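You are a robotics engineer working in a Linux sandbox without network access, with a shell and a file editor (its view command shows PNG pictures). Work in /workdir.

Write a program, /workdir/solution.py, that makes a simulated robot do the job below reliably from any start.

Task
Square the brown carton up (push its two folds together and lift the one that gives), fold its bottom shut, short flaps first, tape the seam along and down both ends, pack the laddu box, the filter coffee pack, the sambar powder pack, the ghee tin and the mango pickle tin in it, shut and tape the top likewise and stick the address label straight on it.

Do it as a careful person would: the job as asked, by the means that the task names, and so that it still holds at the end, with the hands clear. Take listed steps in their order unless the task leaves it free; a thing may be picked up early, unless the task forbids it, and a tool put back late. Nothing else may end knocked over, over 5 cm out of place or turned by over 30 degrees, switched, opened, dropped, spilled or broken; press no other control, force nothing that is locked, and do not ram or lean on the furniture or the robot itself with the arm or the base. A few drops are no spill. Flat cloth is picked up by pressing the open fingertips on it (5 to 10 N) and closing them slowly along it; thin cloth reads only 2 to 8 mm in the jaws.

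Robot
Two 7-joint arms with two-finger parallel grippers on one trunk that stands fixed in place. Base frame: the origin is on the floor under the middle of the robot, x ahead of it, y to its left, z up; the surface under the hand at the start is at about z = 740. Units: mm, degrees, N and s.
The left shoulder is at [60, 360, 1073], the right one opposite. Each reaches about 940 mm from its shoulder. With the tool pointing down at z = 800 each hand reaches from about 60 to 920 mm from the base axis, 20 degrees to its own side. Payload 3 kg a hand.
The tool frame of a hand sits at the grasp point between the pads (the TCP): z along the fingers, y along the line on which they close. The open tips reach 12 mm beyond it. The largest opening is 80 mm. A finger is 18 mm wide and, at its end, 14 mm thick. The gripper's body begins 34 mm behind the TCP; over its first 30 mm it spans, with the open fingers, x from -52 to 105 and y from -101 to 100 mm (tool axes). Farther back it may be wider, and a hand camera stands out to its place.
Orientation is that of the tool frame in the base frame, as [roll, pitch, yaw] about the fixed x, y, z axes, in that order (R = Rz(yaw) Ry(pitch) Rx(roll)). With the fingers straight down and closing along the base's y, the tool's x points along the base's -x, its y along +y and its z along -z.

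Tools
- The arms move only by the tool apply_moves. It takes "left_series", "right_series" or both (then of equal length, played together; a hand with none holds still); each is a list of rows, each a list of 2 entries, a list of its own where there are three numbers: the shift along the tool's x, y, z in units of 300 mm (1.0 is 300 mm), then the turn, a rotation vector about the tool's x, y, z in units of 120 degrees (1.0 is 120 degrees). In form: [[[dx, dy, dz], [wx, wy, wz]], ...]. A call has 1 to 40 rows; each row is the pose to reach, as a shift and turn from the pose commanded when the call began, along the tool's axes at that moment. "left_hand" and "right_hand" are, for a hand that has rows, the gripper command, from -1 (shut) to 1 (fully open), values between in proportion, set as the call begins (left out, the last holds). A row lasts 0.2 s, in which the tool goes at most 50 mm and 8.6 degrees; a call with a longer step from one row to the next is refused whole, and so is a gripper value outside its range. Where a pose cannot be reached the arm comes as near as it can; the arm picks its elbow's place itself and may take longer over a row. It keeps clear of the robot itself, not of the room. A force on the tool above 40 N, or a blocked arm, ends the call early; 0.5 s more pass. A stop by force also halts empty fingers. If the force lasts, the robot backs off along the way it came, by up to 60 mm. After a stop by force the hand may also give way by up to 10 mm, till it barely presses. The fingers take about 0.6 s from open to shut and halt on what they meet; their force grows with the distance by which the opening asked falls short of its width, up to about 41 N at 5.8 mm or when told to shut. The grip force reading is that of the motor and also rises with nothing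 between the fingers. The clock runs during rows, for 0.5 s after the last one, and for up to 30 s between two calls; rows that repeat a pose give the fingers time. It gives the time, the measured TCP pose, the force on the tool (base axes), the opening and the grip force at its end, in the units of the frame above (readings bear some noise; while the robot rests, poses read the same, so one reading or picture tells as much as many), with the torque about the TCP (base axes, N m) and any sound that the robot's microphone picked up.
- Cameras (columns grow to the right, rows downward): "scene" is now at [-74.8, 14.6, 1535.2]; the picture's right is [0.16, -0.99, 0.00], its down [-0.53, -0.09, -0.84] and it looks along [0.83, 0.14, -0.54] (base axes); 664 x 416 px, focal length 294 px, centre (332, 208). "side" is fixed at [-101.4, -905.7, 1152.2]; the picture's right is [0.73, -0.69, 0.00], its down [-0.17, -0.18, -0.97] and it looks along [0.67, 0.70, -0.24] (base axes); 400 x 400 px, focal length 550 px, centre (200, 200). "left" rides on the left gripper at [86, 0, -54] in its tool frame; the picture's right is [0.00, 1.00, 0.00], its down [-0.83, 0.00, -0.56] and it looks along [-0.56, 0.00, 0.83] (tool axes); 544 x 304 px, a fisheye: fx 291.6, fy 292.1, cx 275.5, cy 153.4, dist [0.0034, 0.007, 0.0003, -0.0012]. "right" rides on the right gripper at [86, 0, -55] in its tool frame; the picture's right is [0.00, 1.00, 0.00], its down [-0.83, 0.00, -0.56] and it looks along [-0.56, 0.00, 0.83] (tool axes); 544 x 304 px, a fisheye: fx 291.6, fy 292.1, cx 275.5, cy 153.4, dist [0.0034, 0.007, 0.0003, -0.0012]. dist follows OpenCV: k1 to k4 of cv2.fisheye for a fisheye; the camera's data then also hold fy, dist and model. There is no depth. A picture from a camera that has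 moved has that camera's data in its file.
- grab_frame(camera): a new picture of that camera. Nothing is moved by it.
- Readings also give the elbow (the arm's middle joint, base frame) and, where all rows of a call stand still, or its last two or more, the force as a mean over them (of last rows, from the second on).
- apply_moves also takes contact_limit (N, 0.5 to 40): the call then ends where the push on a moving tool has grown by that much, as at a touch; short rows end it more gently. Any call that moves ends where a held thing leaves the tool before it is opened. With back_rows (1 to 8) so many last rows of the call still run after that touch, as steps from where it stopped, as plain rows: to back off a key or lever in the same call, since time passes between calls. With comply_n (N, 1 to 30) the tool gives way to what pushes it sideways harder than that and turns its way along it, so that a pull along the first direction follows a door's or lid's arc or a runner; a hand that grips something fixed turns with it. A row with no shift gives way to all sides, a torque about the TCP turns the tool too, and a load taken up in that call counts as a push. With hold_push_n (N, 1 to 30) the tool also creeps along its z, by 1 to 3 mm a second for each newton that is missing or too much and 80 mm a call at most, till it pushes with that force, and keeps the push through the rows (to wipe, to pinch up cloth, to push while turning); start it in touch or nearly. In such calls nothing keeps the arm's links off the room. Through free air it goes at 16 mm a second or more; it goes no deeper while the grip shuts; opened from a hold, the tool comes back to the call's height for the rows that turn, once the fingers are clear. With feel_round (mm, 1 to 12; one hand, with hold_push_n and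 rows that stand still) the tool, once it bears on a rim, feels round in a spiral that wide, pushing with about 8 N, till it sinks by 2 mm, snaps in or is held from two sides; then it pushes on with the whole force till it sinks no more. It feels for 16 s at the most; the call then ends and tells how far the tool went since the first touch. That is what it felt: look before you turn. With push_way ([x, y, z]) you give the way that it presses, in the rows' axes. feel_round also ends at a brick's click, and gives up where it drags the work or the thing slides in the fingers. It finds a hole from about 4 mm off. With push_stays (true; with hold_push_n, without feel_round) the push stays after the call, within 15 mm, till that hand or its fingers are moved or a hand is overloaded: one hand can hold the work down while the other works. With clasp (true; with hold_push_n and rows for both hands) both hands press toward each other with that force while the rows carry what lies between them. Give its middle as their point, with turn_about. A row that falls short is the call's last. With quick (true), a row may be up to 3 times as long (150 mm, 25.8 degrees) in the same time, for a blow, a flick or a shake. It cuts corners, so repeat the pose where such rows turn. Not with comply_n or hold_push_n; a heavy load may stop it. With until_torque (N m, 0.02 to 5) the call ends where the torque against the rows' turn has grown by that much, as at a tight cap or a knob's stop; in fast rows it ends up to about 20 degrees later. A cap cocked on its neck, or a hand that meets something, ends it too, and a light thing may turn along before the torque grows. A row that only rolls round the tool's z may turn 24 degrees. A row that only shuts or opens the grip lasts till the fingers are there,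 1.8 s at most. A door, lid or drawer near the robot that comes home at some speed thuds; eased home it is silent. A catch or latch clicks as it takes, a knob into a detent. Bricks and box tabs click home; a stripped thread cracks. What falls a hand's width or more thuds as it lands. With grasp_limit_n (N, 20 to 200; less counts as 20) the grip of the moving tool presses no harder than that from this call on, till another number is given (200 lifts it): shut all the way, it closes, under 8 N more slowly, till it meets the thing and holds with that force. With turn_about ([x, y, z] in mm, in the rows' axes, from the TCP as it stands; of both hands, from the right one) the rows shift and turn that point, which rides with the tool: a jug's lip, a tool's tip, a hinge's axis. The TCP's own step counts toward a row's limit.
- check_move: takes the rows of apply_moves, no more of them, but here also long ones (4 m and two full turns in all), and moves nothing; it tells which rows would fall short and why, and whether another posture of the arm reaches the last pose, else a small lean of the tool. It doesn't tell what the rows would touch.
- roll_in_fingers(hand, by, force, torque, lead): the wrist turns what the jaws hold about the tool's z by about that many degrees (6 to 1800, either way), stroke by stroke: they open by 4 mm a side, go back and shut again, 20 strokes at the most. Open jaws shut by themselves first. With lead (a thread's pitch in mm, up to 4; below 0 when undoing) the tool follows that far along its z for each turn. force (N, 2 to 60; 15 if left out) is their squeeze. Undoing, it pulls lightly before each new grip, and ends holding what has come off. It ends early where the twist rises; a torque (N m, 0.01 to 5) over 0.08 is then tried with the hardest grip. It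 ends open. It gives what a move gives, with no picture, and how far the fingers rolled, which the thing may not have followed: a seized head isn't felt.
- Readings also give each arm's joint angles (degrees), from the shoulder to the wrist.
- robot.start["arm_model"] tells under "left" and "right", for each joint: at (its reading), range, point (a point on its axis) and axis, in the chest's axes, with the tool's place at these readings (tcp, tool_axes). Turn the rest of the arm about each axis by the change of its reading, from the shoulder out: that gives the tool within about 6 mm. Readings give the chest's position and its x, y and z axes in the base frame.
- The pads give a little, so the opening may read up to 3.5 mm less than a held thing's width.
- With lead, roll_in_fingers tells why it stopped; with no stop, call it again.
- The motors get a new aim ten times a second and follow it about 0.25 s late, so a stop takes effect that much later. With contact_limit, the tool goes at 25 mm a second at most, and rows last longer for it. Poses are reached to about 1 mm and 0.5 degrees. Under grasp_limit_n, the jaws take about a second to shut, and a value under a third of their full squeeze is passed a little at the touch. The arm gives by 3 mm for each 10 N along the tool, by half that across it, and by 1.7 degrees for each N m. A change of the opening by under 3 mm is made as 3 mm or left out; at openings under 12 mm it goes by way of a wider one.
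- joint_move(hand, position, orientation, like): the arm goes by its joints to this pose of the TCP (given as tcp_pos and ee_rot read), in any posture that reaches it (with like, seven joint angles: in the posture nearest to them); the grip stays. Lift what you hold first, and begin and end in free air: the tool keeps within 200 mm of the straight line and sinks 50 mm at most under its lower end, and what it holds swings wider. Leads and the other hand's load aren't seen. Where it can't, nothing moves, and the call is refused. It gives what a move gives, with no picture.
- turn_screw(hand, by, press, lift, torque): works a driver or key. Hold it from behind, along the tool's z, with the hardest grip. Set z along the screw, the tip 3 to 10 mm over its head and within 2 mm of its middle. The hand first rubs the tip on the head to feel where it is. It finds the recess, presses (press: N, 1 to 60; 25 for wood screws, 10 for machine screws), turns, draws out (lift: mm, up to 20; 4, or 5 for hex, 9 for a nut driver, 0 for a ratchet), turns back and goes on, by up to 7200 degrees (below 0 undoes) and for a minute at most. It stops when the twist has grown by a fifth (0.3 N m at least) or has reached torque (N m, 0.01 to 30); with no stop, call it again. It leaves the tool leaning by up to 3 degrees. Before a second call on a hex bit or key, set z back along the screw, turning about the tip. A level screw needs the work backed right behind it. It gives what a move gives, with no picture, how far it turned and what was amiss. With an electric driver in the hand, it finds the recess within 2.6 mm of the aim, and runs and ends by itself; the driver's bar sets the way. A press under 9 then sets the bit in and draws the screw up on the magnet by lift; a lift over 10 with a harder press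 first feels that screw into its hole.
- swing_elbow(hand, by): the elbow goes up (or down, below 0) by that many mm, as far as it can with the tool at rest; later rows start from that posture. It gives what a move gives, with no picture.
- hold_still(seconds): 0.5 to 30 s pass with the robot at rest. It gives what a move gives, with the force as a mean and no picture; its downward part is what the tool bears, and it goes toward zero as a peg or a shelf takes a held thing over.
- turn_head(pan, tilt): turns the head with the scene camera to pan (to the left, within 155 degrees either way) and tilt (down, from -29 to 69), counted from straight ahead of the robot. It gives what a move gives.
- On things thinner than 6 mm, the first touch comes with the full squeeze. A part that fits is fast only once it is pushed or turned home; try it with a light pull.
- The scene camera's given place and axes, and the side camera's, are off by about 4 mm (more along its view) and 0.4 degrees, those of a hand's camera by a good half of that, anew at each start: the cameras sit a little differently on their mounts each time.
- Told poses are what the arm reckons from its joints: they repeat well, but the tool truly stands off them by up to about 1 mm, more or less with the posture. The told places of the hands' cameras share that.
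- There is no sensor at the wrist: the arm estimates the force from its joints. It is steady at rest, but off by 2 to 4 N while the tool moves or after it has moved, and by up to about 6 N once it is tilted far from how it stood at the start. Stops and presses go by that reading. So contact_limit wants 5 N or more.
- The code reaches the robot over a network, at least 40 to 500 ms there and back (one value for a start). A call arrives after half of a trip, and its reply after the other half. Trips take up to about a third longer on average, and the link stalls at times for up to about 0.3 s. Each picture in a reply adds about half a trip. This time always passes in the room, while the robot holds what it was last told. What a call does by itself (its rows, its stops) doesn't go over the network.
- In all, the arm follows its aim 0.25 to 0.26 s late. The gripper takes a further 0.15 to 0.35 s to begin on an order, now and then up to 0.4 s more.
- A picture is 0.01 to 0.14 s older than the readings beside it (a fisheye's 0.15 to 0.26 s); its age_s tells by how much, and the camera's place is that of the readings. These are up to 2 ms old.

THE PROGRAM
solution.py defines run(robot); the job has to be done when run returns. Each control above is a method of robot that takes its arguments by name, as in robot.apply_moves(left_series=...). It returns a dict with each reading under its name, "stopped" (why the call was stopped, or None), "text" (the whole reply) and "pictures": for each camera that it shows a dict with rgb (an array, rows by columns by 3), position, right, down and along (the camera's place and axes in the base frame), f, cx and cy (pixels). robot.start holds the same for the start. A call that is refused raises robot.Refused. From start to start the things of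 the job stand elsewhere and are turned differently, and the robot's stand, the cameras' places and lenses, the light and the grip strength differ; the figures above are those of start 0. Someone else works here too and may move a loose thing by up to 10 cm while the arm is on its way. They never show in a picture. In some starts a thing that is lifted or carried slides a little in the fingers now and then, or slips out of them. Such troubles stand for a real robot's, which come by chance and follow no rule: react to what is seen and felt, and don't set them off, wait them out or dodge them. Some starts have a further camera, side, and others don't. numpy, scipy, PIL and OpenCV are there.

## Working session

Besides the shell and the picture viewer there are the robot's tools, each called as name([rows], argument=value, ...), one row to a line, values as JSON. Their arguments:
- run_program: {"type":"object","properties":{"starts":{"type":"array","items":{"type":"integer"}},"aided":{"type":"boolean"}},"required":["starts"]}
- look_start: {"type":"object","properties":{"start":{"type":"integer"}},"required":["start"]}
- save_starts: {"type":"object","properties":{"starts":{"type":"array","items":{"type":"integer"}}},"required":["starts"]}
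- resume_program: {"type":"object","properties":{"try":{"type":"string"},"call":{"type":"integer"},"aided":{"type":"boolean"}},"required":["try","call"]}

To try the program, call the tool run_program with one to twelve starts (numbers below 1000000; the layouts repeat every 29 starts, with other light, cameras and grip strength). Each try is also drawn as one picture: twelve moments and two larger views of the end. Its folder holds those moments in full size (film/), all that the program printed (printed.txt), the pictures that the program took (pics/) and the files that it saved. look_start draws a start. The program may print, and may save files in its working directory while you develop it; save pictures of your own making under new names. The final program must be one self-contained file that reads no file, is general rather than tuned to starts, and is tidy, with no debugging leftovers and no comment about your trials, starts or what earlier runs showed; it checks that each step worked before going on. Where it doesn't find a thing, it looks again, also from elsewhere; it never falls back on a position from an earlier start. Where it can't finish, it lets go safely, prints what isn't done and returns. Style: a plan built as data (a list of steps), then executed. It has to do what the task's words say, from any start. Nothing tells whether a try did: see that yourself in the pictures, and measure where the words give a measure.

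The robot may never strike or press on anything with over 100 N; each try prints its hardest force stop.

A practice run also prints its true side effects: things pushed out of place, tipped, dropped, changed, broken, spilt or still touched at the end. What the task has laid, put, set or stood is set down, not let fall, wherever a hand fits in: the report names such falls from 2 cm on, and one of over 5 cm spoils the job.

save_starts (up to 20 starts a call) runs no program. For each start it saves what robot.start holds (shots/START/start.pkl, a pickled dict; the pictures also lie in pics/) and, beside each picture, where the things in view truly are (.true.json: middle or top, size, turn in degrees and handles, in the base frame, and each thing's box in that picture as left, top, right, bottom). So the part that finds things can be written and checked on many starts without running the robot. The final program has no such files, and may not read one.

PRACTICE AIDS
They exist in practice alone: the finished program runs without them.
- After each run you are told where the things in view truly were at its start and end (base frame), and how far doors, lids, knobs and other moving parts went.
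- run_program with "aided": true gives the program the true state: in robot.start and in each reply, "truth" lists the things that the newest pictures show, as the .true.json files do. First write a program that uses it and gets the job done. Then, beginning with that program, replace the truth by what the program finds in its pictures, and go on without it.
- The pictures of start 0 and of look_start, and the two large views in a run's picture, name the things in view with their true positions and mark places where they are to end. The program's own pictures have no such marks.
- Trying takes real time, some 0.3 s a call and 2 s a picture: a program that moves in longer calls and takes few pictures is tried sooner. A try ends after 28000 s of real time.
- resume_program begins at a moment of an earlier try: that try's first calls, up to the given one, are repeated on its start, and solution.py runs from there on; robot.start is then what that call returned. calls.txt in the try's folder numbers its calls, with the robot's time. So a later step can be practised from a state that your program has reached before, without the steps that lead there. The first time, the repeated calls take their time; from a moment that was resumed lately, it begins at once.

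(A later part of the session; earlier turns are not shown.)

```bash
cd /workdir && cat src/g_flaps.py src/i_goods.py src/j_label.py
```

```text
# --------------------------------------------------------------------- flaps
# These poses are given in the frame of the carton's rim. Side 1 is left, or far.


def touching(turn, finger, point, normal):
    """The pose in which the fingertip, at finger along the tool's y, touches a plane at a point."""
    depth = np.abs(turn.T @ normal) @ (9, 7, 7)
    return Pose(point + normal * depth - turn @ vec(0, finger, 5), turn)


def on_short_flap(side, folded, out, turn, finger, gap=0):
    """A fingertip on the outer face of a short flap, out mm from its crease."""
    along, normal = vec(0, -side * sin(folded), cos(folded)), vec(0, side * cos(folded), sin(folded))
    return touching(turn, finger, vec(0, side * 110, -4) + out * along + (4 + gap) * normal, normal)


def folding_short(folded, out, gap=0, beside=0):
    """Both hands on the short flaps, the left one nearer and the right one farther by beside."""
    return [on_short_flap(side, folded, out, rot(X, -side * 30) @ DOWN, -side * 47, gap).moved(x=-side * beside)
            for side in (1, -1)]


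def pinching_long(side, folded, back=0):
    """The right hand at the end of a long flap, with the flap between its jaws; it stays level at a spread flap."""
    out = np.interp(folded, (-55, -10, 20), (40, 58, 64))
    return Pose(vec(side * 75, -104 - back, -1) + rot(Y, -side * folded) @ vec(side * 2, 0, out),
                rot(Y, -side * max(folded, -10)) @ axes(Y, Z))


def holding_down(x, y, height, tilt=60):
    """The left hand's fingertips across the top, height above the shut flaps."""
    return touching(rot(X, tilt) @ axes(-Y, -Z), 0, vec(x, y, 4 + height), Z)


ON_BOTH_SHORT_FLAPS = Pose(vec(-42, 0, 11), DOWN)


def fold_upright_short_flaps(body, rim):
    """Overbend both short flaps, so that they stay low enough for the left hand to press both."""
    start = folding_short(0, 58, 15)
    body.move_both(rim, [raised(start, 110), start], jaws=80, mm=25)
    body.move_both(rim, [folding_short(folded, 58 - folded / 15) for folded in range(0, 91, 15)], mm=8)
    body.move_both(rim, [folding_short(folded, 52) for folded in (100, 110, 122)], mm=4)
    body.move_both(rim, [folding_short(folded, 52) for folded in (105, 90, 70, 50)], mm=10)
    left, right = raised(folding_short(40, 55), 60)
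    body.move_both(rim, [(left, right), (left.moved(z=20), right.moved(0, -120, 20))])
    body.move(left=[rim @ ON_BOTH_SHORT_FLAPS.moved(z=110), rim @ ON_BOTH_SHORT_FLAPS.moved(z=50)], mm=25)
    body.move(left=rim @ ON_BOTH_SHORT_FLAPS, mm=5)


def fold_spread_short_flaps(body, rim):
    """Fold both short flaps; the right hand keeps its flap down until the left hand presses both."""
    start = folding_short(-65, 88, 8)
    body.move_both(rim, [raised(start, 110), start], jaws=80, mm=25)
    arc = ((-60, 72, 12), (-45, 62, 8), (-20, 58, 3), (0, 58), (15, 58), (30, 58), (45, 58),
           (60, 56, 0, 14), (75, 54, 0, 28), (90, 52, 0, 42))
    body.move_both(rim, [folding_short(*step) for step in arc], mm=8)
    body.move_both(rim, [folding_short(100, 50, 0, 42), folding_short(108, 48, 0, 42)], mm=4)
    keeping = folding_short(96, 45, 0, 42)[1]
    rising = [folding_short(folded, 52, 0, 42)[0] for folded in (90, 70, 50, 35)]
    rising.append(on_short_flap(1, 30, 60, DOWN, 47, 10).moved(x=-42))
    body.move(left=[rim @ pose for pose in rising], right=rim @ keeping, mm=10)
    pressing = [on_short_flap(1, folded, 60, DOWN, 47).moved(x=-42) for folded in (35, 50, 65, 80)]
    body.move(left=[rim @ pose for pose in pressing + [ON_BOTH_SHORT_FLAPS]], mm=8)
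    body.move(right=[rim @ keeping.moved(0, -20, 25), rim @ keeping.moved(0, -90, 90)])


def fold_long_flap(body, rim, side, rest):
    upright = -min(rest, 10)
    body.move(right=rim @ pinching_long(side, -rest, 50), jaws=70)
    body.move(right=[rim @ pinching_long(side, folded) for folded in np.linspace(-rest, upright, 3)], mm=10)
    body.grip("right", 0)
    if body.width("right") < 1.5:
        raise Trouble("the flap is not in the jaws")
    body.move(right=[rim @ pinching_long(side, folded) for folded in np.linspace(upright, 72, 14)], deg=7)


def release_long_flap(body, rim, side):
    body.grip("right", 10)
    body.move(right=rim @ pinching_long(side, 71, 30), mm=10)


def fold_shut(job, shape, height, fold_short_flaps):
    """Fold the short flaps, then the long ones; the left hand stays on them."""
    body = job.body
    found = sight_carton(job, shape)
    rim = found.frame.moved(z=height)
    near, far = found.joints[:2] or (0, 0)
    fold_short_flaps(body, rim)
    fold_long_flap(body, rim, 1, far)
    body.move(left=[rim @ ON_BOTH_SHORT_FLAPS.moved(z=70), rim @ holding_down(40, 130, 80),
                    rim @ holding_down(77, 92, 50, 30)], mm=20)
    body.move(left=rim @ holding_down(77, 92, 10, 30), mm=6)
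    release_long_flap(body, rim, 1)
    body.move(left=rim @ holding_down(77, 92, -3, 30), right=rim @ pinching_long(1, 20, 35))
    fold_long_flap(body, rim, -1, near)
    body.move(left=[rim @ holding_down(77, 92, 60, 30), rim @ holding_down(10, 50, 65)], mm=15)
    body.move(left=rim @ holding_down(10, 50, 13), mm=4)
    release_long_flap(body, rim, -1)
    body.move(left=[rim @ holding_down(5, 50, 0), rim @ holding_down(0, 48, -13)], mm=3)
    body.move(right=[rim @ Pose(vec(0, -170, 100), rot(X, -10) @ axes(Y, Z)),
                     rim @ Pose(vec(0, -270, 150), rot(X, -50) @ rot(Y, 120) @ axes(Y, -Z)), HOME["right"]])


def hold_flaps_again(body, rim):
    """Press both folded long flaps down once more."""
    body.move(left=[rim @ holding_down(0, 90, 170), rim @ holding_down(0, 50, 75)], right=HOME["right"], jaws=80)
    body.move(left=[rim @ holding_down(0, 50, 5), rim @ holding_down(0, 48, -13)], mm=4)


def spreading_short(spread, out, gap=0):
    pair = []
    for side in (1, -1):
        along, normal = vec(0, side * sin(spread), cos(spread)), vec(0, -side * cos(spread), sin(spread))
        point = vec(0, side * HALF_LENGTH, -4) + out * along + (2 + gap) * normal
        pair.append(touching(rot(X, -side * 15) @ DOWN, -side * 47, point, normal))
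    return pair


def spreading_long(spread, out, gap=0):
    pair = []
    for side in (-1, 1):
        along, normal = vec(side * sin(spread), 0, cos(spread)), vec(-side * cos(spread), 0, sin(spread))
        turn = rot(X, side * 20) @ rot(Y, side * 10) @ axes(-Z, side * X)
        point = vec(side * HALF_WIDTH, 0, 0) + out * along + (2 + gap + 7 * abs(turn[:, 1] @ normal)) * normal
        pair.append(touching(turn, 0, point, normal))
    return pair


def spread_flaps(job):
    """Bend the four top flaps outward, two opposite ones at a time, so that a hand fits in."""
    body = job.body
    rim = sight_carton(job, UPRIGHT_OPEN).frame.moved(z=UPRIGHT_RIM)

    def bend(pushing, start, opening):
        body.move_both(rim, [raised(start, 80)], jaws=opening, hold=2)
        body.move_both(rim, [start], mm=10)
        body.move_both(rim, [pushing(0, 66)] + [pushing(spread, 58) for spread in range(15, 106, 15)], mm=10)
        body.move_both(rim, [pushing(spread, 58) for spread in (80, 55, 40)] + [raised(pushing(40, 58), 130)], mm=15)

    bend(spreading_short, spreading_short(0, 60, 15), 80)
    start = spreading_long(0, 68, 10)
    body.move(left=rim @ Pose(vec(-60, 150, 170), start[0].R),
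              right=[rim @ Pose(vec(60, -200, 170), rot(Z, 90) @ DOWN), rim @ Pose(vec(70, -120, 170), start[1].R)], jaws=0)
    bend(spreading_long, start, 0)
    body.move(left=HOME["left"], right=Pose(vec(720, -330, 1080), rot(Z, 90) @ DOWN), jaws=80)
    body.go_home()
    if min(sight_carton(job, UPRIGHT_SPREAD).joints) < 25:
        raise Trouble("the flaps have sprung back")


def draw_carton_left(job):
    """Hook two fingertips behind the left wall and draw the packed carton to where the arms cross freely over it."""
    body = job.body
    body.go_home()
    rim = sight_carton(job, UPRIGHT_SPREAD).frame.moved(z=UPRIGHT_RIM)
    goal = TOP_SPOT.moved(z=UPRIGHT_RIM)
    turn = rot(X, 10) @ rot(Z, 90) @ DOWN
    hooked = touching(turn, 0, vec(0, 110, -12), -Y)
    free = hooked.moved(y=-14)
    body.move(left=HOME["left"].moved(y=120), right=(rim @ free).level(1050), jaws={"right": 70})
    body.move(right=rim @ free.moved(z=40))
    body.move(right=[rim @ free, rim @ hooked, goal @ hooked], mm=8, deg=2)
    body.move(right=[goal @ free, goal @ free.moved(z=130)], mm=20)
    job.places["carton"] = TOP_SPOT
    body.move(right=HOME["right"], jaws=80)

# --------------------------------------------------------------------- goods

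CAMERA_FAR = axes(-Z, X)
OVER_PARKING = Pose(vec(650, 230, 1080), rot(Y, -20) @ CAMERA_FAR)
BITE = 3
REACHES, LEANS = (795, 825, 852, 872, 888), (5, 15, 25, 35, 45)
LANES = ((FLAT_SPOT, 48, 225), (FLAT_SPOT, 140, 200), (WORK_SPOT, 70, 245))  # frame, half width, extent to the left


def aloft(hand, pose):
    """High above a pose, and drawn in a little where the arm is near its full stretch."""
    distance, heading = reach_of(hand, pose)
    return pose.level(990).moved(*-max(0, distance - 780) / 3 * vec(cos(heading), sin(heading)))


def grip_on(good, lean):
    """The hand's pose in the frame of a thing that it holds by its top."""
    return Pose(vec(0, 0, good.size[2] - BITE), rot(Y, -lean) @ CAMERA_FAR)


def facing(good, hand, frame):
    """The thing's frame, turned as far as its shape or the wrist's range asks."""
    heading = reach_of(hand, frame)[1]
    turn = 5 if good.round else max(-16, wrap(frame.yaw - heading - 55, 180) + 55)
    return spot(*frame.p[:2], heading + turn)


def is_handy(good, frame):
    """Whether the thing stands clear of the work, where the left hand can take it to pack it."""
    outline = frame.at(good.shape.parts()[0][1])
    in_the_way = any(abs(x) < half_width and y < extent
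                     for lane, half_width, extent in LANES for x, y, _ in lane.local(outline))
    return (not in_the_way and WORK_SPOT.local(frame.p)[1] > 270
            and reach_of("left", frame)[0] < np.interp(good.lean, LEANS, REACHES))


def way_to_take(good, frame):
    """The hand that reaches the thing, and how far it leans."""
    distances = {hand: reach_of(hand, frame)[0] for hand in HANDS}
    hand = "left" if distances["left"] < max(REACHES[-1], distances["right"]) else "right"
    return hand, max(good.lean, np.interp(distances[hand], REACHES, LEANS))


def turn_camera_far(body, hand):
    if body.aim[hand].R[0, 0] < 0:
        side = 1 if hand == "left" else -1
        body.move(**{hand: Pose(HOME[hand].p + vec(30, 40 * side, -100), rot(Z, -90 * side) @ DOWN)})


def sight_good(job, good):
    """Look at a thing from close above with the hand that can take it."""
    body = job.body
    hand, _ = way_to_take(good, job.places[good.name])
    if hand == "right":
        body.move(left=Pose(ASIDE.p, body.aim["left"].R))
    turn_camera_far(body, hand)

    def hover(frame):
        return (facing(good, hand, frame) @ grip_on(good, way_to_take(good, frame)[1])).moved(z=120)

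    body.move(**{hand: aloft(hand, hover(job.places[good.name]))}, jaws=80)
    return sight(job, good.name, good.shape, lambda frame: {hand: hover(frame)}).frame


def pick(job, good):
    """Grip the thing that has just been sighted and lift it; tells the hand and its pose on the thing."""
    body, frame = job.body, job.places[good.name]
    hand, lean = way_to_take(good, frame)
    pose = facing(good, hand, frame) @ grip_on(good, lean)
    body.move(**{hand: [pose.moved(z=60), pose.moved(z=25)]}, jaws=good.size[1] + 22)
    if body.move(**{hand: pose}, mm=10, contact_limit=8):
        raise Trouble(f"the hand has landed on the {good.name}")
    body.grip(hand, 0, hold=6, grasp_limit_n=20)
    if not -5 < body.width(hand) - good.size[1] < 2:
        raise Trouble(f"the {good.name} is not square in the jaws")
    gripped = fit([body.picture(hand)], good.shape, frame, 60, 0.5)
    note('gripped', frame.local(gripped.frame.p), round(gripped.match, 2), round(gripped.seen, 2))
    if gripped.match < 0.5 or np.linalg.norm(gripped.frame.p - frame.p) > 11:
        raise Trouble(f"the {good.name} is not gripped by its middle")
    job.holding[hand] = Held(good.name, body.width(hand), pose)
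    body.move(**{hand: [pose.moved(z=60), aloft(hand, pose)]}, mm=25)
    return hand, grip_on(good, lean)


def set_down(job, hand, pose):
    """Lower the held thing to a pose, or until it touches, let go and rise."""
    body = job.body
    body.move(**{hand: [aloft(hand, pose), pose.moved(z=130), pose.moved(z=50)]}, mm=25)
    body.move(**{hand: pose}, mm=6, contact_limit=6)
    body.grip(hand, job.holding.pop(hand).width + 11)
    body.move(**{hand: [pose.moved(z=130), aloft(hand, pose)]}, mm=20)


def free_place(job, good):
    """The nearest bare patch of table on which the thing would be handy."""
    body, frame = job.body, job.places[good.name]
    hand, lean = way_to_take(good, frame)
    turn_camera_far(body, "left")
    body.move(left=[body.aim["left"].level(1000), OVER_PARKING], jaws=80)
    view = Overhead(body.picture("left"), vec(680, 230, TABLE), 280, 4.0)
    _, saturation, value = cv2.split(cv2.medianBlur(view.hsv, 3))
    bare = (view.seen & (saturation < 0.2) & (value > 0.45) & (value < 1.5)).astype(np.uint8)
    footprint = np.ones((round((good.size[1] + 64) / view.step), round((good.size[0] + 28) / view.step)))
    roomy = cv2.erode(bare, footprint, borderValue=0) > 0
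    points = view.points[roomy & (WORK_SPOT.local(view.points)[..., 1] > 295)]
    for point in sorted(points, key=lambda point: np.linalg.norm(point - frame.p)):
        place = spot(*point[:2], -12)
        if 540 < reach_of("left", place)[0] < 775 and reach_of(hand, place)[0] < np.interp(lean, LEANS, REACHES):
            return facing(good, hand, place)
    raise Trouble(f"there is no free place for the {good.name}")


def park(job, good):
    """Move a thing that is in the way, or too far off to be packed, to a handy place."""
    place = free_place(job, good)
    sight_good(job, good)
    hand, grip = pick(job, good)
    set_down(job, hand, place @ grip)
    job.places[good.name] = place
    if hand == "right":
        job.body.go_home("right")
    sight_good(job, good)


def clear_work_area(job):
    awkward = [good for good in GOODS if not is_handy(good, job.places[good.name])]
    for good in sorted(awkward, key=lambda good: way_to_take(good, job.places[good.name])[0] == "left"):
        park(job, good)
    if awkward:
        job.body.move(left=job.body.aim["left"].level(1000))
        job.body.go_home()


def lies_packed(job, good, floor):
    """Whether the left camera sees the thing's top at its place in the carton."""
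    length, width, height = good.size
    top = block(np.linspace(-0.3, 0.3, 9) * length, np.linspace(-0.3, 0.3, 9) * width, (height,)) + good.place
    colours, seen = job.body.picture("left").sample(floor.at(top)[None])
    share = good.colour._replace(saturation=0.3, white=0).share(cv2.cvtColor(colours, cv2.COLOR_RGB2HSV))
    return seen.any() and share[seen].mean() > 0.35


def fell_into_place(job, good):
    body = job.body
    floor = sight_carton(job, UPRIGHT_SPREAD).frame.moved(z=9)
    body.move(right=HOME["right"].moved(y=-80))
    turn_camera_far(body, "left")
    body.move(left=aloft("left", floor @ Pose(vec(*good.place), np.eye(3)) @ grip_on(good, good.lean)), jaws=80)
    return lies_packed(job, good, floor)


def pack(job, good):
    body = job.body
    if job.dropped.pop(good.name, None) and fell_into_place(job, good):
        return
    if not is_handy(good, sight_good(job, good)):
        park(job, good)
    hand, grip = pick(job, good)
    floor = sight_carton(job, UPRIGHT_SPREAD, ["right"]).frame.moved(z=9)
    body.move(right=HOME["right"].moved(y=-80))
    low_edge = vec(0, np.sign(good.slant) * good.size[1] / 2, 0)
    turn = rot(X, -good.slant)
    slanted = Pose(vec(*good.place) + good.lift * Z + low_edge - turn @ low_edge, turn)
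    set_down(job, hand, floor @ slanted @ grip)
    body.grip(hand, 80)
    if not lies_packed(job, good, floor):
        raise Trouble(f"the {good.name} is not at its place in the carton")

# --------------------------------------------------------------------- label

LABEL_HAND = axes(rot(Y, 55) @ X, Y)
LABEL_ASIDE = -32


def under_label(along, height, opening):
    """In the label's frame: the lower fingertip along mm past its near edge and height above it."""
    tip = vec(along - 57, 0, FEEDER_HEIGHT + height)
    return Pose(tip - LABEL_HAND @ vec(0, -opening / 2, 12), LABEL_HAND)


def clear_lane(job):
    """Push the carton to the left until the hand has room behind the label."""
    frame = sight_carton(job, UPRIGHT_SHUT).frame
    label = job.places["address label"]
    corners = label.local(frame.at(block((-79, 79), (-114,), (0,))))
    distance = (75 - corners[:, 1].min()) / cos(frame.yaw - label.yaw)
    if distance > 0:
        shove(job, distance)


def peel_label(job):
    """Slip a finger under the label's free end, pinch it and lift the label off its feeder."""
    body = job.body
    body.move(left=ASIDE)
    label = sight(job, "address label", LABEL,
                  lambda frame: {"right": viewing(frame.at(vec(0, 0, FEEDER_HEIGHT)), 230, 0, 42)}).frame
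    body.move(right=label @ under_label(-15, 110, 40), jaws=40)
    body.move(right=label @ under_label(-15, -20, 40), mm=15)
    body.move(right=[label @ under_label(12, -20, 40), label @ under_label(14, 2, 40)], mm=4)
    body.move(right=label @ under_label(14, 6, 16), jaws=16, mm=3)
    held = under_label(14, 12, 0)
    body.move(right=label @ held, jaws=0, mm=2, hold=3)
    body.move(right=[label @ held.moved(*shift) for shift in ((0, 0, 25), (-20, 0, 60), (-40, 0, 120))], mm=5)
    body.move(right=label @ held.moved(-40, 0, 200), mm=20)
    if fit([body.picture("right")], LABEL, label).match > LABEL.least_match:
        raise Trouble("the label has stayed on its feeder")


def sight_stuck_label(job):
    """The frames of the carton and of the label on its top."""
    found = sight_carton(job, UPRIGHT_SHUT)
    label = fit(found.pictures, STUCK_LABEL, found.frame @ spot(LABEL_ASIDE, 0, 90, 0))
    note('label', found.frame.local(label.frame.p), wrap(label.frame.yaw - found.frame.yaw, 180), label.match)
    if label.match < STUCK_LABEL.least_match:
        raise Trouble("the label is not on the carton")
    return found.frame, label.frame


def stick_label(job):
    """Lay the label lengthwise on the near half of the top, its hanging end first."""
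    body = job.body
    clear_lane(job)
    top = sight_carton(job, UPRIGHT_SHUT).frame.moved(z=STUCK_LABEL.height)
    peel_label(job)

    def laying(y, height):
        return top @ Pose(vec(LABEL_ASIDE, y, height), rot(Z, 90) @ LABEL_HAND)

    body.move(right=laying(5, 140), mm=20)
    body.move(right=[laying(*step) for step in ((5, 97), (-8, 86), (-23, 72), (-39, 50), (-47, 33))], mm=4)
    body.grip("right", 10)
    body.move(right=laying(-70, 36), mm=3)
    body.move(right=[laying(-130, 70), laying(-130, 150)], mm=15)
    body.go_home()
    sight_stuck_label(job)


def press_label(job):
    """Dab the label down all over, and see that it lies straight."""
    body = job.body
    _, label = sight_stuck_label(job)
    turn = rot(Z, wrap(label.yaw - 90, 180) + 90) @ DOWN
    dabs = [Pose(label.at(vec(x, 0, STUCK_LABEL.height + 12)), turn) for x in (0, 24, 46, -24, -46)]
    body.move(left=ASIDE, right=dabs[0].moved(z=60), jaws={"right": 34})
    body.move(right=[dab.moved(z=z) for dab in dabs for z in (12, 2, -4, -4, 12)], mm=5)
    body.move(right=dabs[-1].moved(z=200))
    body.go_home()
    carton, label = sight_stuck_label(job)
    body.move(**HOME, jaws=80)
    if abs(wrap(label.yaw - carton.yaw, 90)) > 6:
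        raise Trouble("the label is not straight")
```

```bash
cd /workdir && python3 tools/sum.py 079 | cut -c1-220; cat tools/sum.py; cat dev/shim.py
```

```text
079_start29 === tape the bottom @92 t=191 real=208 grip ['44'] tube ['[-16]'] tape []
     #103 heard: thud
     #103 !! Trouble in 'tape the bottom': the arm stopped: stopped in row 9 (right hand): the held thing left the tool; the commanded pose is now the measured 
     #119    see TAPE_GUN NONE [('[517,-746]', 0.0, np.float64(0.0)), ('[666,-844]', 0.31, np.float64(0.42))]
     #119 !! Trouble in 'tape the bottom': the tape gun is not to be seen at its place
     #137 !! Trouble in 'tape the bottom': cannot find the tape gun
     #154    see TAPE_GUN NONE [('[516,-744]', 0.0, np.float64(0.0)), ('[632,-850]', 0.33, np.float64(0.43))]
     #154 !! Trouble in 'tape the bottom': the tape gun is not to be seen at its place
079_start30 === end @385 t=953 real=1046 grip ['45'] tube ['[-17]'] tape [31, 70, 82, 24, 72, 86]
     #88 !! Trouble in 'tape the bottom': the arm stopped: stopped in row 7 (right hand): the held thing left the tool; the commanded pose is now the measured 
      label [-34.1  -5.6   0. ] -89.83088914444409 0.9498826
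      label [-33.6  -6.    0. ] -89.60070909946964 0.9515754
      label [-34.4  -6.1   0. ] -89.38260903796152 0.9655912
079_start36 === fold the bottom shut @49 t=95 real=103 grip [] tube ['[-17]'] tape []
     #47    see UPTURNED_OPEN [686,-176] -3.3  m0.47 s1.00 err[-118.1    1.9] -2.3 MOVED 29
     #50    see UPTURNED_OPEN NONE [('[719,-182]', 0.45, np.float64(0.98)), ('[720,-182]', 0.44, np.float64(0.98))]
     #50 !! Trouble in 'fold the bottom shut': the carton is not to be seen at its place
     #64    see UPTURNED_OPEN NONE [('[307,698]', 0.0, np.float64(0.0)), ('[716,-172]', 0.4, np.float64(1.0))]
     #64 !! Trouble in 'fold the bottom shut': the carton is not to be seen at its place
     #72 FAIL fold the bottom shut
079_start38 === end @382 t=939 real=1002 grip ['42'] tube ['[-18]'] tape [27, 75, 97, 22, 71, 90]
     #331 !! Trouble in 'stick the label on': the arm stopped: stopped in row 3 (right hand): the force on the tool passed its limit at 40 N (the readings are f
      label [-26.3 -12.9   0. ] 89.87268725658788 0.960992
      label [-26.1 -12.9   0. ] -89.91769483457492 0.94049615
      label [-26.6 -12.8   0. ] 89.872945284803 0.96793175
079_start41 === stick the label on @340 t=845 real=896 grip ['34'] tube ['[-16]'] tape [26, 80, 90, 26, 84, 88]
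      label [-31.6   0.4   0. ] 89.80714285714285 -0.000487566
     #368 !! Trouble in 'stick the label on': the label is not on the carton
     #389    see LABEL NONE [('[872,-286]', 0.04, np.float64(1.0)), ('[1018,-639]', 0.13, np.float64(1.0))]
     #389 !! Trouble in 'stick the label on': the address label is not to be seen at its place
     #408 !! Trouble in 'stick the label on': the right hand fell short of its pose
     #415 FAIL stick the label on
079_start60 === tape the bottom @78 t=166 real=185 grip ['23'] tube ['[-13]'] tape []
     #108 heard: thud
     #108 !! Trouble in 'tape the bottom': the arm stopped: stopped in row 3 (right hand): the held thing left the tool; the commanded pose is now the measured 
     #123    see TAPE_GUN NONE [('[468,-467]', 0.0, np.float64(0.0)), ('[468,-467]', 0.0, np.float64(0.0))]
     #123 !! Trouble in 'tape the bottom': the tape gun is not to be seen at its place
     #141 !! Trouble in 'tape the bottom': cannot find the tape gun
     #158    see TAPE_GUN NONE [('[468,-467]', 0.0, np.float64(0.0)), ('[468,-467]', 0.0, np.float64(0.0))]
     #158 !! Trouble in 'tape the bottom': the tape gun is not to be seen at its place
079_start61 === fold the bottom shut @49 t=96 real=118 grip [] tube ['[-18]'] tape []
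     #63 !! Trouble in 'fold the bottom shut': the arm stopped: stopped in row 13 (right hand): the force on the tool passed its limit at 45 N (the readings ar
     #73    see UPTURNED_OPEN NONE [('[622,-230]', 0.43, np.float64(0.99)), ('[622,-231]', 0.44, np.float64(0.99))]
     #73 !! Trouble in 'fold the bottom shut': the carton is not to be seen at its place
     #81 FAIL fold the bottom shut
079_start62 === end @438 t=1036 real=1137 grip ['41'] tube ['[-12]'] tape [34, 74, 89, 27, 80, 99]
     #390 !! Trouble in 'stick the label on': the arm stopped: stopped in row 3 (right hand): the force on the tool passed its limit at 40 N (the readings are f
      label [-31.9  -3.    0. ] -89.09920307362529 0.9480886
      label [-31.   -2.6   0. ] -89.3431550255005 0.95404613
      label [-31.5  -3.1   0. ] -89.3146586947891 0.9629202
079_start66 === end @358 t=845 real=927 grip ['30'] tube ['[-17]'] tape [29, 78, 103, 27, 84, 92]
     #31    see TUBE [641,-216] -10.4 [-17] m0.98 s0.99 err[-1.1 -2.9] -0.4 MOVED 25
      label [-35.5  -1.2   0. ] -89.84295889688985 0.96898544
      label [-36.   -1.1   0. ] -89.98545266832062 0.97657347
      label [-36.   -1.1   0. ] 89.96011587990944 0.9781245
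079_start71 === clear the work area @10 t=8 real=13 grip [] tube [] tape []
     #38 !! Trouble in 'clear the work area': the hand has landed on the laddu box
     #50    see laddu box [650,96] 16.7  m0.96 s1.00 err[ 1.7 -1.4] -0.3 MOVED 69
     #83 !! Trouble in 'clear the work area': there is no free place for the sambar powder pack
     #92 !! Trouble in 'clear the work area': there is no free place for the sambar powder pack
     #101 !! Trouble in 'clear the work area': there is no free place for the sambar powder pack
     #108 FAIL clear the work area
import sys,glob,re
for n in sys.argv[1:]:
  for R in sorted(glob.glob(f'/workdir/runs/{int(n):03d}_*')):
    L=open(R+'/log.txt').read().splitlines(); m=[l for l in L if l.startswith('===')]; T='\n'.join(L)
    print(R.split('/')[-1],m[-1],'grip',re.findall(r'w2[12]\.\d g(\d+)',T)[:1],'tube',re.findall(r'see TUBE \S+ \S+ (\S+)',T)[:1],'tape',[min(map(int,x.split())) for x in re.findall(r'tape \[(.*)\]',T)]); k=0
    for i,l in enumerate(L):
        c=lambda: ([x.split()[0] for x in L[:i] if x.startswith('#')] or ['#'])[-1]
        if l.startswith(('!!','FAIL')) or 'MOVED' in l or 'NONE' in l:
            k+=1
            if k<7: print('    ',c(),l[:150])
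        elif l.startswith('   label'): print('  ',l[:60])
        elif re.search('heard:.*(thud|crack|clat|knock)',l): print('    ',l.split()[0],l[l.index('heard'):][:80])

# ---- development shim
import pickle,json,time,os,traceback,sys
np.set_printoptions(precision=1,suppress=True,linewidth=200)
LOG=open('log.txt','w'); TR={}; CNT=[0]
def log(*a): print(*a,file=LOG,flush=True)
def ii(a): return '['+','.join(str(int(round(x))) for x in a)+']'
def angs():
    c=TR.get('brown carton')
    s=f"C{ii(c['centre'])}{c['yaw']+90:.0f}"+(f"t{c['tilt']}" if c['tilt'] not in(0,90) else '')+' ' if c else ''
    return s+' '.join(''.join(w[0] for w in n.split()[2:])+f"={t['now']:.0f}" for n,t in sorted(FRESH.items()) if 'now' in t and abs(t['now'])>2 and abs(t['now']-90)>1.5 and 'back wall' not in n and 'right wall' not in n)
FRESH={}; LAST={}
def moves():
    s=''
    for n,t in FRESH.items():
        if 'carton' in n: continue
        p=np.array(t['centre']); o=LAST.get(n)
        if o is None or np.linalg.norm(p-o[0])>3 or t['tilt']!=o[1]:
            if o is not None: s+=f" {n.split()[0][:3]}{ii(p)}{t['yaw']:.0f}"+(f"t{t['tilt']}" if t['tilt'] else '')
            LAST[n]=(p,t['tilt'])
    return s
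class Proxy:
    def __init__(s,r): s._r=r; s.start=r.start; s.Refused=r.Refused
    def __getattr__(s,name):
        def call(**kw):
            try: r=getattr(s._r,name)(**kw)
            except s.Refused as e: log('REFUSED',name,e); raise
            CNT[0]+=1
            if 'truth' in r and name=='grab_frame' : FRESH.clear(); FRESH.update({t['name']:t for t in r['truth']}); TR.update(FRESH)
            elif 'truth' in r: FRESH.clear(); FRESH.update({t['name']:t for t in r['truth']}); TR.update(FRESH)
            if name=='joint_move': h=kw['hand']; log(f"#{CNT[0]} J{h[0]}",ii(r[h+'_joint angles']),r['stopped'] or '')
            if name=='grab_frame' and 'truth' in r: json.dump(r['truth'],open(f'truth_{CNT[0]:03d}.json','w'))
            if name=='grab_frame':
                p=r['pictures'][kw['camera']]; nm=f"p{CNT[0]:03d}_{kw['camera']}"; cv2.imwrite(nm+'.png',p['rgb'][:,:,::-1])
                d={k:np.asarray(v).tolist() for k,v in p.items() if k!='rgb'}; b=JOB[0].body; d['grey']=np.asarray(b.grey.get(kw['camera'],[])).tolist(); d['w']=b.reply.get(kw['camera']+'_grip_width',80); json.dump(d,open(nm+'.json','w'))
            return r
        return call
_play=Body.play
def play(s,rows,options):
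    t=time.time(); n=CNT[0]
    try: return _play(s,rows,options)
    finally:
        if CNT[0]>n:
            r=s.reply; line=f"#{CNT[0]}"
            for h in HANDS:
                F=s.force(h)
                if h not in rows[0]:
                    if np.linalg.norm(F)>8: line+=f" ({h[0]}F{ii(F)})"
                    continue
                P=s.pose(h); e,ea=P.gap(rows[-1][h])
                line+=f" {h[0].upper()}{ii(P.p)}"+(f" e{ii(P.p-rows[-1][h].p)}/{ea:.0f}" if e>3 or ea>1.5 else '')+(f" F{ii(F)}" if np.linalg.norm(F)>4 else '')+(f" w{s.width(h):.1f}"+(f" g{r[h+'_gripper_force']:.0f}" if options.get(h+'_hand')==-1 else '') if h+'_hand' in options else '')+(f" q{ii(r[h+'_joint angles'])}" if ea>4 or e>12 else '')
            extra=[l for l in r['text'].split('\n') if not l.startswith(('clock','left_','right_','chest','head ','head:','pictures','truth','left joints','right joints','stops so','stopped in'))]
            log(line,'|',angs()+moves(),(r['stopped'] or '')[:90],*[e[:160].replace('rip, ','r') for e in extra])
Body.play=play
_fit=fit
def fit(pictures,shape,guess,*a,**k):
    s=_fit(pictures,shape,guess,*a,**k); FITS.append(s); return s
FITS=[]; JOB=[None]
def note(*a): log('  ',*a)
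def print(*a,**k):
    import builtins
    builtins.print(*a,**k)
    if 'file' not in k: builtins.print('!!',*a,file=LOG,flush=True)
def snap(cams=('scene','side')):
    for c in cams:
        try: JOB[0].body.robot.grab_frame(camera=c)
        except Exception as e: pass
def dump(o):
    if isinstance(o,Pose): return ('Pose',o.p,o.R)
    if isinstance(o,Held): return ('Held',)+tuple(dump(x) for x in o)
    if isinstance(o,dict): return {k:dump(v) for k,v in o.items()}
    return o
def undump(o):
    if isinstance(o,tuple) and o and isinstance(o[0],str) and o[0] in('Pose','Held'): return globals()[o[0]](*[undump(x) for x in o[1:]])
    if isinstance(o,dict): return {k:undump(v) for k,v in o.items()}
    return o
def mark(job,name):
    log(f'=== {name} @{CNT[0]} t={job.body.reply["clock"]:.0f} real={time.time()-T0:.0f}')
    st=dict(n=CNT[0],TR=TR,job=dump({k:v for k,v in vars(job).items() if k!='body'}),body=dump({k:v for k,v in vars(job.body).items() if k not in('robot','reply')}))
    pickle.dump(st,open(f'state_{CNT[0]:03d}.pkl','wb')); open('marks.txt','a').write(f'{CNT[0]} {name}\n')
T0=time.time()
def begin(robot):
    job=Job(Proxy(robot)); JOB[0]=job; cfg=json.load(open('/workdir/dev/cfg.json')); first=None
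    if robot.start['clock']>0:
        st=pickle.load(open(cfg['state'],'rb')); CNT[0]=st['n']; TR.update(st['TR']); vars(job).update(undump(st['job'])); vars(job.body).update(undump(st['body'])); first=cfg['first']
    return job,cfg,first
_recognise=recognise
def carton_truth(shape):
    c=FRESH.get('brown carton')
    if c is None: return None
    F=spot(*c['centre'][:2],wrap(c['yaw']+90,180))
    if shape is FLAT: return F@spot(0,-75,0,0)
    if shape is TUBE: return F
    return F@spot(77 if shape in(UPTURNED_OPEN,UPTURNED_SHUT) else -77,0,0,0)
def recognise(pictures,shape,guess=None):
    FITS.clear(); f=_recognise(pictures,shape,guess)
    name=[k for k,v in globals().items() if v is shape] or [g.name for g in GOODS if g.colour==shape.parts()[0][0]] or ['address label']; name=name[0]
    if guess is None: return f
    if f is None: note('see',name,'NONE',[(ii(x.frame.p[:2]),round(float(x.match),2),round(x.seen,2)) for x in FITS[-2:]]); return f
    t=FRESH.get({'LABEL':'address label'}.get(name,name)); F=spot(*t['centre'][:2],t['yaw']+90*('label' in t['name'])) if t else (carton_truth(shape) if name.isupper() and name not in('TAPE_GUN','LABEL') else None)
    d=np.linalg.norm(f.frame.p-guess.p)
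    note('see',name,ii(f.frame.p[:2]),f'{f.frame.yaw:.1f}',ii(f.joints) if f.joints else '',f'm{f.match:.2f} s{f.seen:.2f}',f"err{F.local(f.frame.p)[:2]} {wrap(f.frame.yaw-F.yaw,180):.1f}" if F else '',f'MOVED {d:.0f}' if d>25 else '')
    return f
```

```bash
cd /workdir && cat runs/079_start36/log.txt | cut -c1-230 | sed -n 15,75p; ls runs/079_start36 | head -80 | tr '\n' ' '
```

```text
#16 L[659,-35,763] e[1,1,4]/0 F[0,6,4] R[617,-270,764] e[1,2,5]/0 F[-3,1,10] | C[690,-77,742]-15  
#17 L[658,-36,909] R[617,-272,908] | C[690,-77,742]-15  
#18 L[597,-2,1015] R[598,-317,1016] | C[690,-77,742]-15  
   see FLAT [671,-158] -10.1  m0.94 s1.00  
#21 L[707,45,779] w50.2 R[635,-361,779] w50.2 | C[690,-77,742]-15  
#22 L[707,33,754] e[4,14,0]/1 F[3,26,3] q[15,58,16,78,-20,47,-63] R[638,-347,754] e[-2,-12,0]/1 F[-4,-27,2] q[-1,37,2,118,-4,25,-75] | C[690,-77,742]-15  
#23 L[703,24,809] e[0,4,-1]/0 F[2,6,0] R[636,-351,772] e[-1,-3,-1]/0 F[-1,-8,-2] | C[690,-77,742]-15 lw=21 
#24 L[659,-109,875] R[608,-390,878] | C[690,-77,742]-15 lw=93 
#25 L[654,-134,904] R[616,-346,896] | C[690,-77,742]-15 lw=124 
#26 L[657,-132,906] e[3,7,1]/0 F[3,15,0] R[623,-313,902] e[0,-5,0]/0 F[-2,-15,-1] | C[690,-77,742]-15 lw=135 
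#27 L[664,-82,811] R[625,-295,904] | C[690,-77,742]-15 lw=115 
#28 L[669,-53,812] | C[690,-77,742]-15 lw=103 
#29 L[674,-22,841] R[618,-334,923] | C[690,-77,742]-15 lw=84 
#30 L[674,-23,941] R[619,-334,1064] | C[690,-77,742]-15 lw=84 
#31 L[590,-46,1120] R[590,-330,1120] | C[690,-77,742]-15 lw=84 
   see TUBE [640,-211] -9.6 [-17] m0.94 s0.99 err[-3.7 -0.8] 0.4 
=== stand the carton bottom up @33 t=62 real=70
#34 L[587,-69,1120] R[586,-352,1120] | C[644,-211,742]-10 lw=84 
   see TUBE [640,-210] -9.4 [-17] m0.95 s1.00 err[-3.9  0.1] 0.6 
#37 L[640,-82,867] w26.1 R[595,-359,866] w41.9 | C[644,-211,742]-10 lw=84 
#38 L[641,-96,867] e[5,10,1]/0 F[3,18,3] R[598,-344,867] e[0,-9,1]/1 F[-2,-17,4] | C[645,-219,742]-10 lw=87 
#39 L[717,-60,928] e[4,9,-2]/0 F[4,16,-2] R[698,-311,929] e[1,-10,-1]/1 F[1,-18,0] | C[731,-184,803]-5 lw=88 
#40 L[717,-60,932] e[4,10,2]/1 F[5,14,1] R[697,-311,930] e[0,-9,0]/1 F[0,-16,-1] | C[644,-183,829]-3t48 rbf=3 
#41 L[717,-60,902] e[4,9,6]/1 F[2,17,10] R[696,-312,897] e[-1,-10,0]/1 F[-2,-19,1] | C[683,-184,795]-2t29 rbf=2 
#42 L[717,-59,886] e[4,10,1]/1 F[3,17,2] R[696,-311,885] e[0,-9,0]/1 F[-2,-17,0] | C[705,-186,778]-2t19 lw=88 rbf=2 
#43 L[715,-44,887] R[695,-327,886] | C[727,-179,742]-1 lw=84 
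#44 L[721,34,1100] R[690,-403,1100] | C[727,-179,742]-1 lw=84 
#45 Jl [18,5,6,101,0,74,24] 
#46 Jr [9,-4,-7,111,0,72,2] 
#47 L[620,-52,1180] R[620,-311,1180] | C[727,-179,742]-1 lw=84 
   see UPTURNED_OPEN [686,-176] -3.3  m0.47 s1.00 err[-118.1    1.9] -2.3 MOVED 29
=== fold the bottom shut @49 t=95 real=103
#50 L[647,-48,1182] R[648,-306,1182] | C[727,-179,742]-1 lw=84 
   see UPTURNED_OPEN NONE [('[719,-182]', 0.45, np.float64(0.98)), ('[720,-182]', 0.44, np.float64(0.98))]
!! Trouble in 'fold the bottom shut': the carton is not to be seen at its place
#55 L[648,-48,1181] | C[727,-179,742]-1 lw=84 
#56 R[648,-306,1182] | C[727,-179,742]-1 lw=84 
#57 Jl [18,4,5,101,0,74,23] 
#58 Jr [10,-4,-7,112,-1,72,3] 
#59 Jl [18,4,5,101,-1,74,23] 
#60 Jr [10,-4,-7,111,-1,72,3] 
#61 L[600,130,1150] w79.9 R[600,-340,1150] w79.9 | C[727,-179,742]-1 lw=84 
#64 L[652,34,1181] R[652,-224,1181] | C[727,-179,742]-1 lw=84 
   see UPTURNED_OPEN NONE [('[307,698]', 0.0, np.float64(0.0)), ('[716,-172]', 0.4, np.float64(1.0))]
!! Trouble in 'fold the bottom shut': the carton is not to be seen at its place
#69 L[651,34,1181] | C[727,-179,742]-1 lw=84 
#70 R[651,-224,1181] | C[727,-179,742]-1 lw=84 
#71 Jr [9,-4,-7,112,0,72,2] 
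#72 Jl [18,4,5,101,0,74,23] 
FAIL fold the bottom shut
calls.txt film film.png log.txt marks.txt p004_left.json p004_left.png p005_right.json p005_right.png p009_left.json p009_left.png p010_right.json p010_right.png p012_left.json p012_left.png p013_right.json p013_right.png p019_left.json p019_left.png p020_right.json p020_right.png p032_left.json p032_left.png p033_right.json p033_right.png p035_left.json p035_left.png p036_right.json p036_right.png p048_left.json p048_left.png p049_right.json p049_right.png p051_left.json p051_left.png p052_right.json p052_right.png p053_scene.json p053_scene.png p054_side.json p054_side.png p062_left.json p062_left.png p063_right.json p063_right.png p065_left.json p065_left.png p066_right.json p066_right.png p067_scene.json p067_scene.png p068_side.json p068_side.png p073_scene.json p073_scene.png p074_side.json p074_side.png pics printed.txt solution.py state_000.pkl state_010.pkl state_033.pkl state_049.pkl truth_004.json truth_005.json truth_009.json truth_010.json truth_012.json truth_013.json truth_019.json truth_020.json truth_032.json truth_033.json truth_035.json truth_036.json truth_048.json truth_049.json truth_051.json truth_052.json 
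```

```bash
cd /workdir && for r in runs/075_* runs/079_*; do echo "$r"; awk '/=== stand the carton/{f=1} /=== fold the bottom/{f=0} f' $r/log.txt | grep -E '^#' | grep -E 'e\[' | sed -n '2,4p' | sed -E 's/ e\[[^]]*\]\/[0-9]+//g' | cut -c1-150; done
```

```text
runs/075_start30
runs/075_start32
#39 L[717,-60,928] F[-1,18,-4] R[697,-311,929] F[0,-17,-2] | C[727,-183,804]-5t1 lw=88 
#40 L[717,-60,927] F[1,16,-6] R[697,-312,929] F[0,-16,-4] | C[584,-178,906]-5  
#41 L[716,-59,894] F[-1,16,-3] R[697,-311,896] F[0,-18,0] | C[583,-177,873]-5t89  
runs/075_start33
#91 L[716,-60,930] F[0,16,2] R[697,-312,929] F[-2,-14,1] | C[728,-184,804]-5  
#92 L[717,-60,929] F[1,16,0] R[697,-311,929] F[-2,-14,2] | C[582,-177,908]-5  
#93 L[717,-59,896] F[2,16,0] R[697,-311,897] F[-3,-14,3] | C[582,-177,875]-5  
runs/075_start34
#59 L[717,-60,928] F[0,16,0] R[698,-311,929] F[-3,-19,-2] | C[728,-183,804]-5 lw=88 
#60 L[718,-60,928] F[1,18,-2] R[698,-311,930] F[-3,-19,2] | C[583,-177,907]-5  
#61 L[716,-60,894] F[3,18,-2] R[697,-311,897] F[-3,-19,0] | C[582,-177,874]-5  
runs/075_start35
#39 L[717,-60,930] F[-1,15,-4] R[698,-311,929] F[-5,-16,3] | C[727,-183,804]-5 lw=88 
#40 L[717,-59,929] F[2,15,-5] R[698,-310,930] F[-6,-16,3] | C[584,-177,907]-5t89  
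#41 L[717,-59,896] F[1,16,-6] R[698,-310,897] F[-6,-16,4] | C[583,-177,874]-5t89  
runs/075_start39
#39 L[717,-60,929] F[2,16,-1] R[697,-312,929] F[-1,-16,-2] | C[730,-183,803]-5 lw=88 
#40 L[717,-60,928] F[4,17,-3] R[697,-311,929] F[-3,-15,-2] | C[583,-178,904]-5t89  
#41 L[717,-59,896] F[4,17,-3] R[697,-311,897] F[-1,-15,-2] | C[582,-177,871]-5t89  
runs/075_start40
#39 L[716,-61,928] F[-4,14,-4] R[697,-311,929] F[-3,-17,-5] | C[725,-183,804]-5 lw=88 
#40 L[717,-60,927] F[-2,15,-4] R[697,-311,930] F[-5,-16,-3] | C[583,-178,910]-5  
#41 L[717,-60,894] F[-1,15,-2] R[697,-311,896] F[-6,-16,-3] | C[583,-178,877]-5 lw=92 
runs/075_start42
#110 L[716,-60,929] F[1,15,-1] R[697,-311,929] F[-4,-15,-1] | C[728,-183,804]-5 lw=88 
#111 L[717,-60,929] F[1,15,-1] R[696,-311,930] F[-3,-13,0] | C[583,-178,906]-5t89  
#112 L[717,-59,895] F[1,15,-1] R[696,-310,897] F[-5,-12,2] | C[583,-178,873]-5t89  
runs/075_start43
#39 L[717,-60,929] F[-1,13,0] R[696,-311,929] F[0,-14,-1] | C[728,-183,805]-5 lw=88 
#40 L[717,-59,928] F[0,15,1] R[697,-310,929] F[-1,-16,-1] | C[584,-177,906]-5t89  
#41 L[717,-59,895] F[0,13,0] R[696,-310,897] F[0,-16,2] | C[583,-177,873]-5t89  
runs/075_start44
#39 L[718,-60,929] F[2,16,1] R[697,-311,928] F[-5,-15,0] | C[728,-183,803]-4t1  
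#40 L[717,-60,929] F[1,16,0] R[697,-311,930] F[-4,-16,-1] | C[586,-177,899]-5t86  
#41 L[717,-59,895] F[1,17,2] R[697,-311,896] F[-5,-14,1] | C[585,-176,866]-5t86  
runs/079_start29
#53 L[717,-61,929] F[4,14,0] R[698,-312,929] F[0,-14,0] | C[727,-183,804]-5 lw=88 
#54 L[717,-60,929] F[4,16,-2] R[698,-311,930] F[1,-14,0] | C[583,-177,908]-5  
#55 L[717,-60,895] F[6,14,0] R[697,-311,897] F[0,-15,1] | C[583,-177,875]-5t89  
runs/079_start30
#39 L[717,-60,929] F[3,17,-1] R[695,-311,929] F[-3,-17,-1] | C[724,-182,804]-5 lw=88 
#40 L[717,-59,928] F[6,17,-2] R[697,-310,929] F[0,-16,-1] | C[584,-176,908]-5  
#41 L[717,-59,895] F[3,17,-1] R[696,-311,896] F[1,-17,0] | C[583,-176,875]-5  
runs/079_start36
#39 L[717,-60,928] F[4,16,-2] R[698,-311,929] F[1,-18,0] | C[731,-184,803]-5 lw=88 
#40 L[717,-60,932] F[5,14,1] R[697,-311,930] F[0,-16,-1] | C[644,-183,829]-3t48 rbf=3 
#41 L[717,-60,902] F[2,17,10] R[696,-312,897] F[-2,-19,1] | C[683,-184,795]-2t29 rbf=2 
runs/079_start38
#39 L[716,-60,928] F[-1,13,-4] R[697,-311,929] F[-2,-15,0] | C[725,-183,804]-5 lw=88 
#40 L[717,-60,927] F[1,12,-4] R[698,-311,930] F[-1,-13,2] | C[583,-177,910]-5  
#41 L[716,-60,894] F[1,12,-2] R[697,-311,897] F[-1,-15,2] | C[583,-177,877]-5  
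runs/079_start41
#60 L[716,-60,929] F[4,16,0] R[696,-312,929] F[-7,-17,0] | C[718,-183,803]-5t4 lw=88 rtf=-2 
#61 L[717,-59,928] F[2,18,-2] R[697,-311,930] F[-3,-17,0] | C[582,-177,915]-4t93  
#62 L[716,-59,894] F[3,16,0] R[697,-311,896] F[-2,-16,1] | C[581,-177,882]-4t93  
runs/079_start60
#39 L[718,-61,929] F[2,14,-1] R[697,-311,929] F[0,-14,-3] | C[730,-182,804]-4 lw=88 
#40 L[718,-60,928] F[2,14,-4] R[698,-311,929] F[0,-16,-1] | C[586,-177,899]-5t87  
#41 L[718,-60,896] F[1,15,-3] R[698,-311,897] F[0,-15,1] | C[586,-176,867]-5t87  
runs/079_start61
#39 L[716,-60,929] F[1,12,1] R[697,-312,929] F[5,-15,-3] | C[726,-183,804]-5 lw=88 
#40 L[716,-60,929] F[3,12,0] R[696,-312,930] F[2,-13,-4] | C[582,-178,908]-5  
#41 L[717,-60,895] F[2,14,1] R[697,-311,896] F[2,-14,-1] | C[582,-178,874]-5t89  
runs/079_start62
#94 L[717,-60,930] F[-1,18,0] R[697,-311,930] F[-1,-14,-2] | C[727,-183,805]-5 lw=88 
#95 L[717,-60,929] F[1,17,-2] R[697,-311,930] F[-2,-14,-2] | C[582,-178,910]-5  
#96 L[718,-60,896] F[2,17,-1] R[697,-310,898] F[-1,-13,0] | C[583,-177,876]-5  
runs/079_start66
#39 L[717,-60,928] F[-1,13,-3] R[698,-311,929] F[1,-12,-2] | C[729,-183,803]-4  
#40 L[718,-60,928] F[1,14,-4] R[697,-311,929] F[2,-14,0] | C[583,-177,905]-5  
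#41 L[717,-59,895] F[0,12,-3] R[698,-311,896] F[2,-14,1] | C[583,-177,872]-5t89  
runs/079_start71
```

```bash
cd /workdir && cat runs/079_start61/log.txt | cut -c1-230 | awk '/=== stand the carton/{f=1} f' | head -50
```

```text
=== stand the carton bottom up @33 t=65 real=86
#34 L[591,-71,1121] R[591,-354,1119] | C[643,-211,742]-11 lw=84 
   see TUBE [645,-212] -10.4 [-19] m0.97 s1.00 err[ 2.1 -0.3] 0.6 
#37 L[647,-85,866] w26.0 R[596,-360,866] F[2,4,-1] w42.0 | C[643,-211,742]-11 lw=84 
#38 L[648,-98,867] e[6,10,1]/1 F[1,18,5] R[600,-346,867] e[0,-9,1]/1 F[1,-16,3] | C[644,-219,742]-11 lw=87 
#39 L[716,-60,929] e[3,9,-1]/0 F[1,12,1] R[697,-312,929] e[1,-11,-1]/1 F[5,-15,-3] | C[726,-183,804]-5 lw=88 
#40 L[716,-60,929] e[3,9,-1]/0 F[3,12,0] R[696,-312,930] e[0,-10,0]/1 F[2,-13,-4] | C[582,-178,908]-5  
#41 L[717,-60,895] e[4,9,-2]/0 F[2,14,1] R[697,-311,896] e[0,-10,0]/1 F[2,-14,-1] | C[582,-178,874]-5t89  
#42 L[717,-62,888] e[4,8,3]/0 F[2,12,8] R[697,-313,886] e[1,-12,1]/1 F[1,-14,2] | C[582,-180,867]-5  
#43 L[715,-44,887] F[2,-4,2] R[695,-326,886] F[5,2,-2] | C[581,-177,866]-4  
#44 L[720,33,1100] R[689,-403,1099] | C[581,-177,866]-4  
#45 Jl [17,4,6,101,0,74,23] 
#46 Jr [3,-4,-1,111,0,72,2] 
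#47 L[620,-52,1182] R[620,-310,1181] | C[581,-177,866]-4  
   see UPTURNED_OPEN [660,-183] -4.2  m0.70 s1.00 err[ 2.  -0.7] -0.2 
=== fold the bottom shut @49 t=96 real=118
#50 L[621,-54,1181] R[621,-312,1181] | C[581,-177,866]-4  
   see UPTURNED_OPEN [660,-183] -4.3  m0.70 s1.00 err[ 1.8 -0.5] -0.3 
#53 L[673,-2,951] w80.0 R[646,-364,951] w80.0 | C[581,-177,866]-4  
#54 L[668,-81,910] e[1,1,3]/0 F[0,1,6] R[652,-284,909] F[2,-1,4] | C[583,-184,866]-4 lbf=85 rbf=87 
#55 L[668,-82,880] F[1,-2,6] R[653,-283,885] e[1,1,8]/1 F[2,3,14] | C[584,-184,866]-4 lbf=121 rbf=109 
#56 L[669,-62,937] R[650,-304,936] | C[583,-183,866]-4 lbf=62 rbf=57 
#57 L[669,-55,1024] R[640,-430,1024] | C[583,-183,866]-4 lbf=62 rbf=57 
#58 L[618,-180,978] | C[583,-183,866]-4 lbf=62 rbf=57 
#59 L[618,-179,928] | C[582,-196,866]-3 rbf=70 
#60 R[725,-342,976] F[4,2,-1] w70.0 | C[582,-197,866]-3 rbf=63 
#61 R[728,-293,975] F[4,1,-1] | C[582,-197,866]-3 rbf=63 
#62 R[728,-293,976] w3.3 g44 | C[581,-197,866]-4 rbf=62 
#63 R[681,-288,973] e[15,0,36]/20 q[-17,36,4,104,82,94,-12] | C[550,-199,864]-5t87 bbf=11 ftf=13 lw=92 rbf=62 stopped in row 13 (right hand): the force on the tool passed its limit at 45 N (the readin
!! Trouble in 'fold the bottom shut': the arm stopped: stopped in row 13 (right hand): the force on the tool passed its limit at 45 N (the readings are from after the stop); the commanded pose is now the measured one
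#66 L[618,-180,929] F[2,0,5] w80.0 | C[550,-199,864]-5t87 bbf=11 ftf=11 lw=92 rbf=63 
#67 L[617,-179,1049] | C[551,-199,865]-5t86 bbf=11 lw=92 rbf=63 
#68 R[681,-288,976] e[0,0,3]/1 F[4,0,-3] w30.6 | C[540,-189,866]-8 lbf=62 rbf=57 
#69 R[678,-328,976] e[0,0,1]/2 F[3,3,-2] | C[545,-211,866]-10t89 lbf=62 lw=87 rbf=57 
#70 R[676,-328,1051] e[-2,0,1]/2 F[4,3,-4] | C[546,-213,866]-9 lbf=62 lw=87 rbf=57 
#71 Jl [25,4,-2,102,0,74,23] 
#72 Jr [-2,-4,4,111,0,73,2] 
#73 L[622,-54,1181] R[622,-313,1181] | C[546,-213,866]-9 lbf=62 lw=87 rbf=57 
   see UPTURNED_OPEN NONE [('[622,-230]', 0.43, np.float64(0.99)), ('[622,-231]', 0.44, np.float64(0.99))]
!! Trouble in 'fold the bottom shut': the carton is not to be seen at its place
#78 L[622,-54,1182] | C[546,-213,866]-9 lbf=62 lw=87 rbf=57 
#79 R[622,-312,1181] | C[546,-213,866]-9 lbf=62 lw=87 rbf=57 
#80 Jl [20,5,4,101,0,74,23] 
#81 Jr [-1,-4,3,111,0,72,2] 
FAIL fold the bottom shut
```

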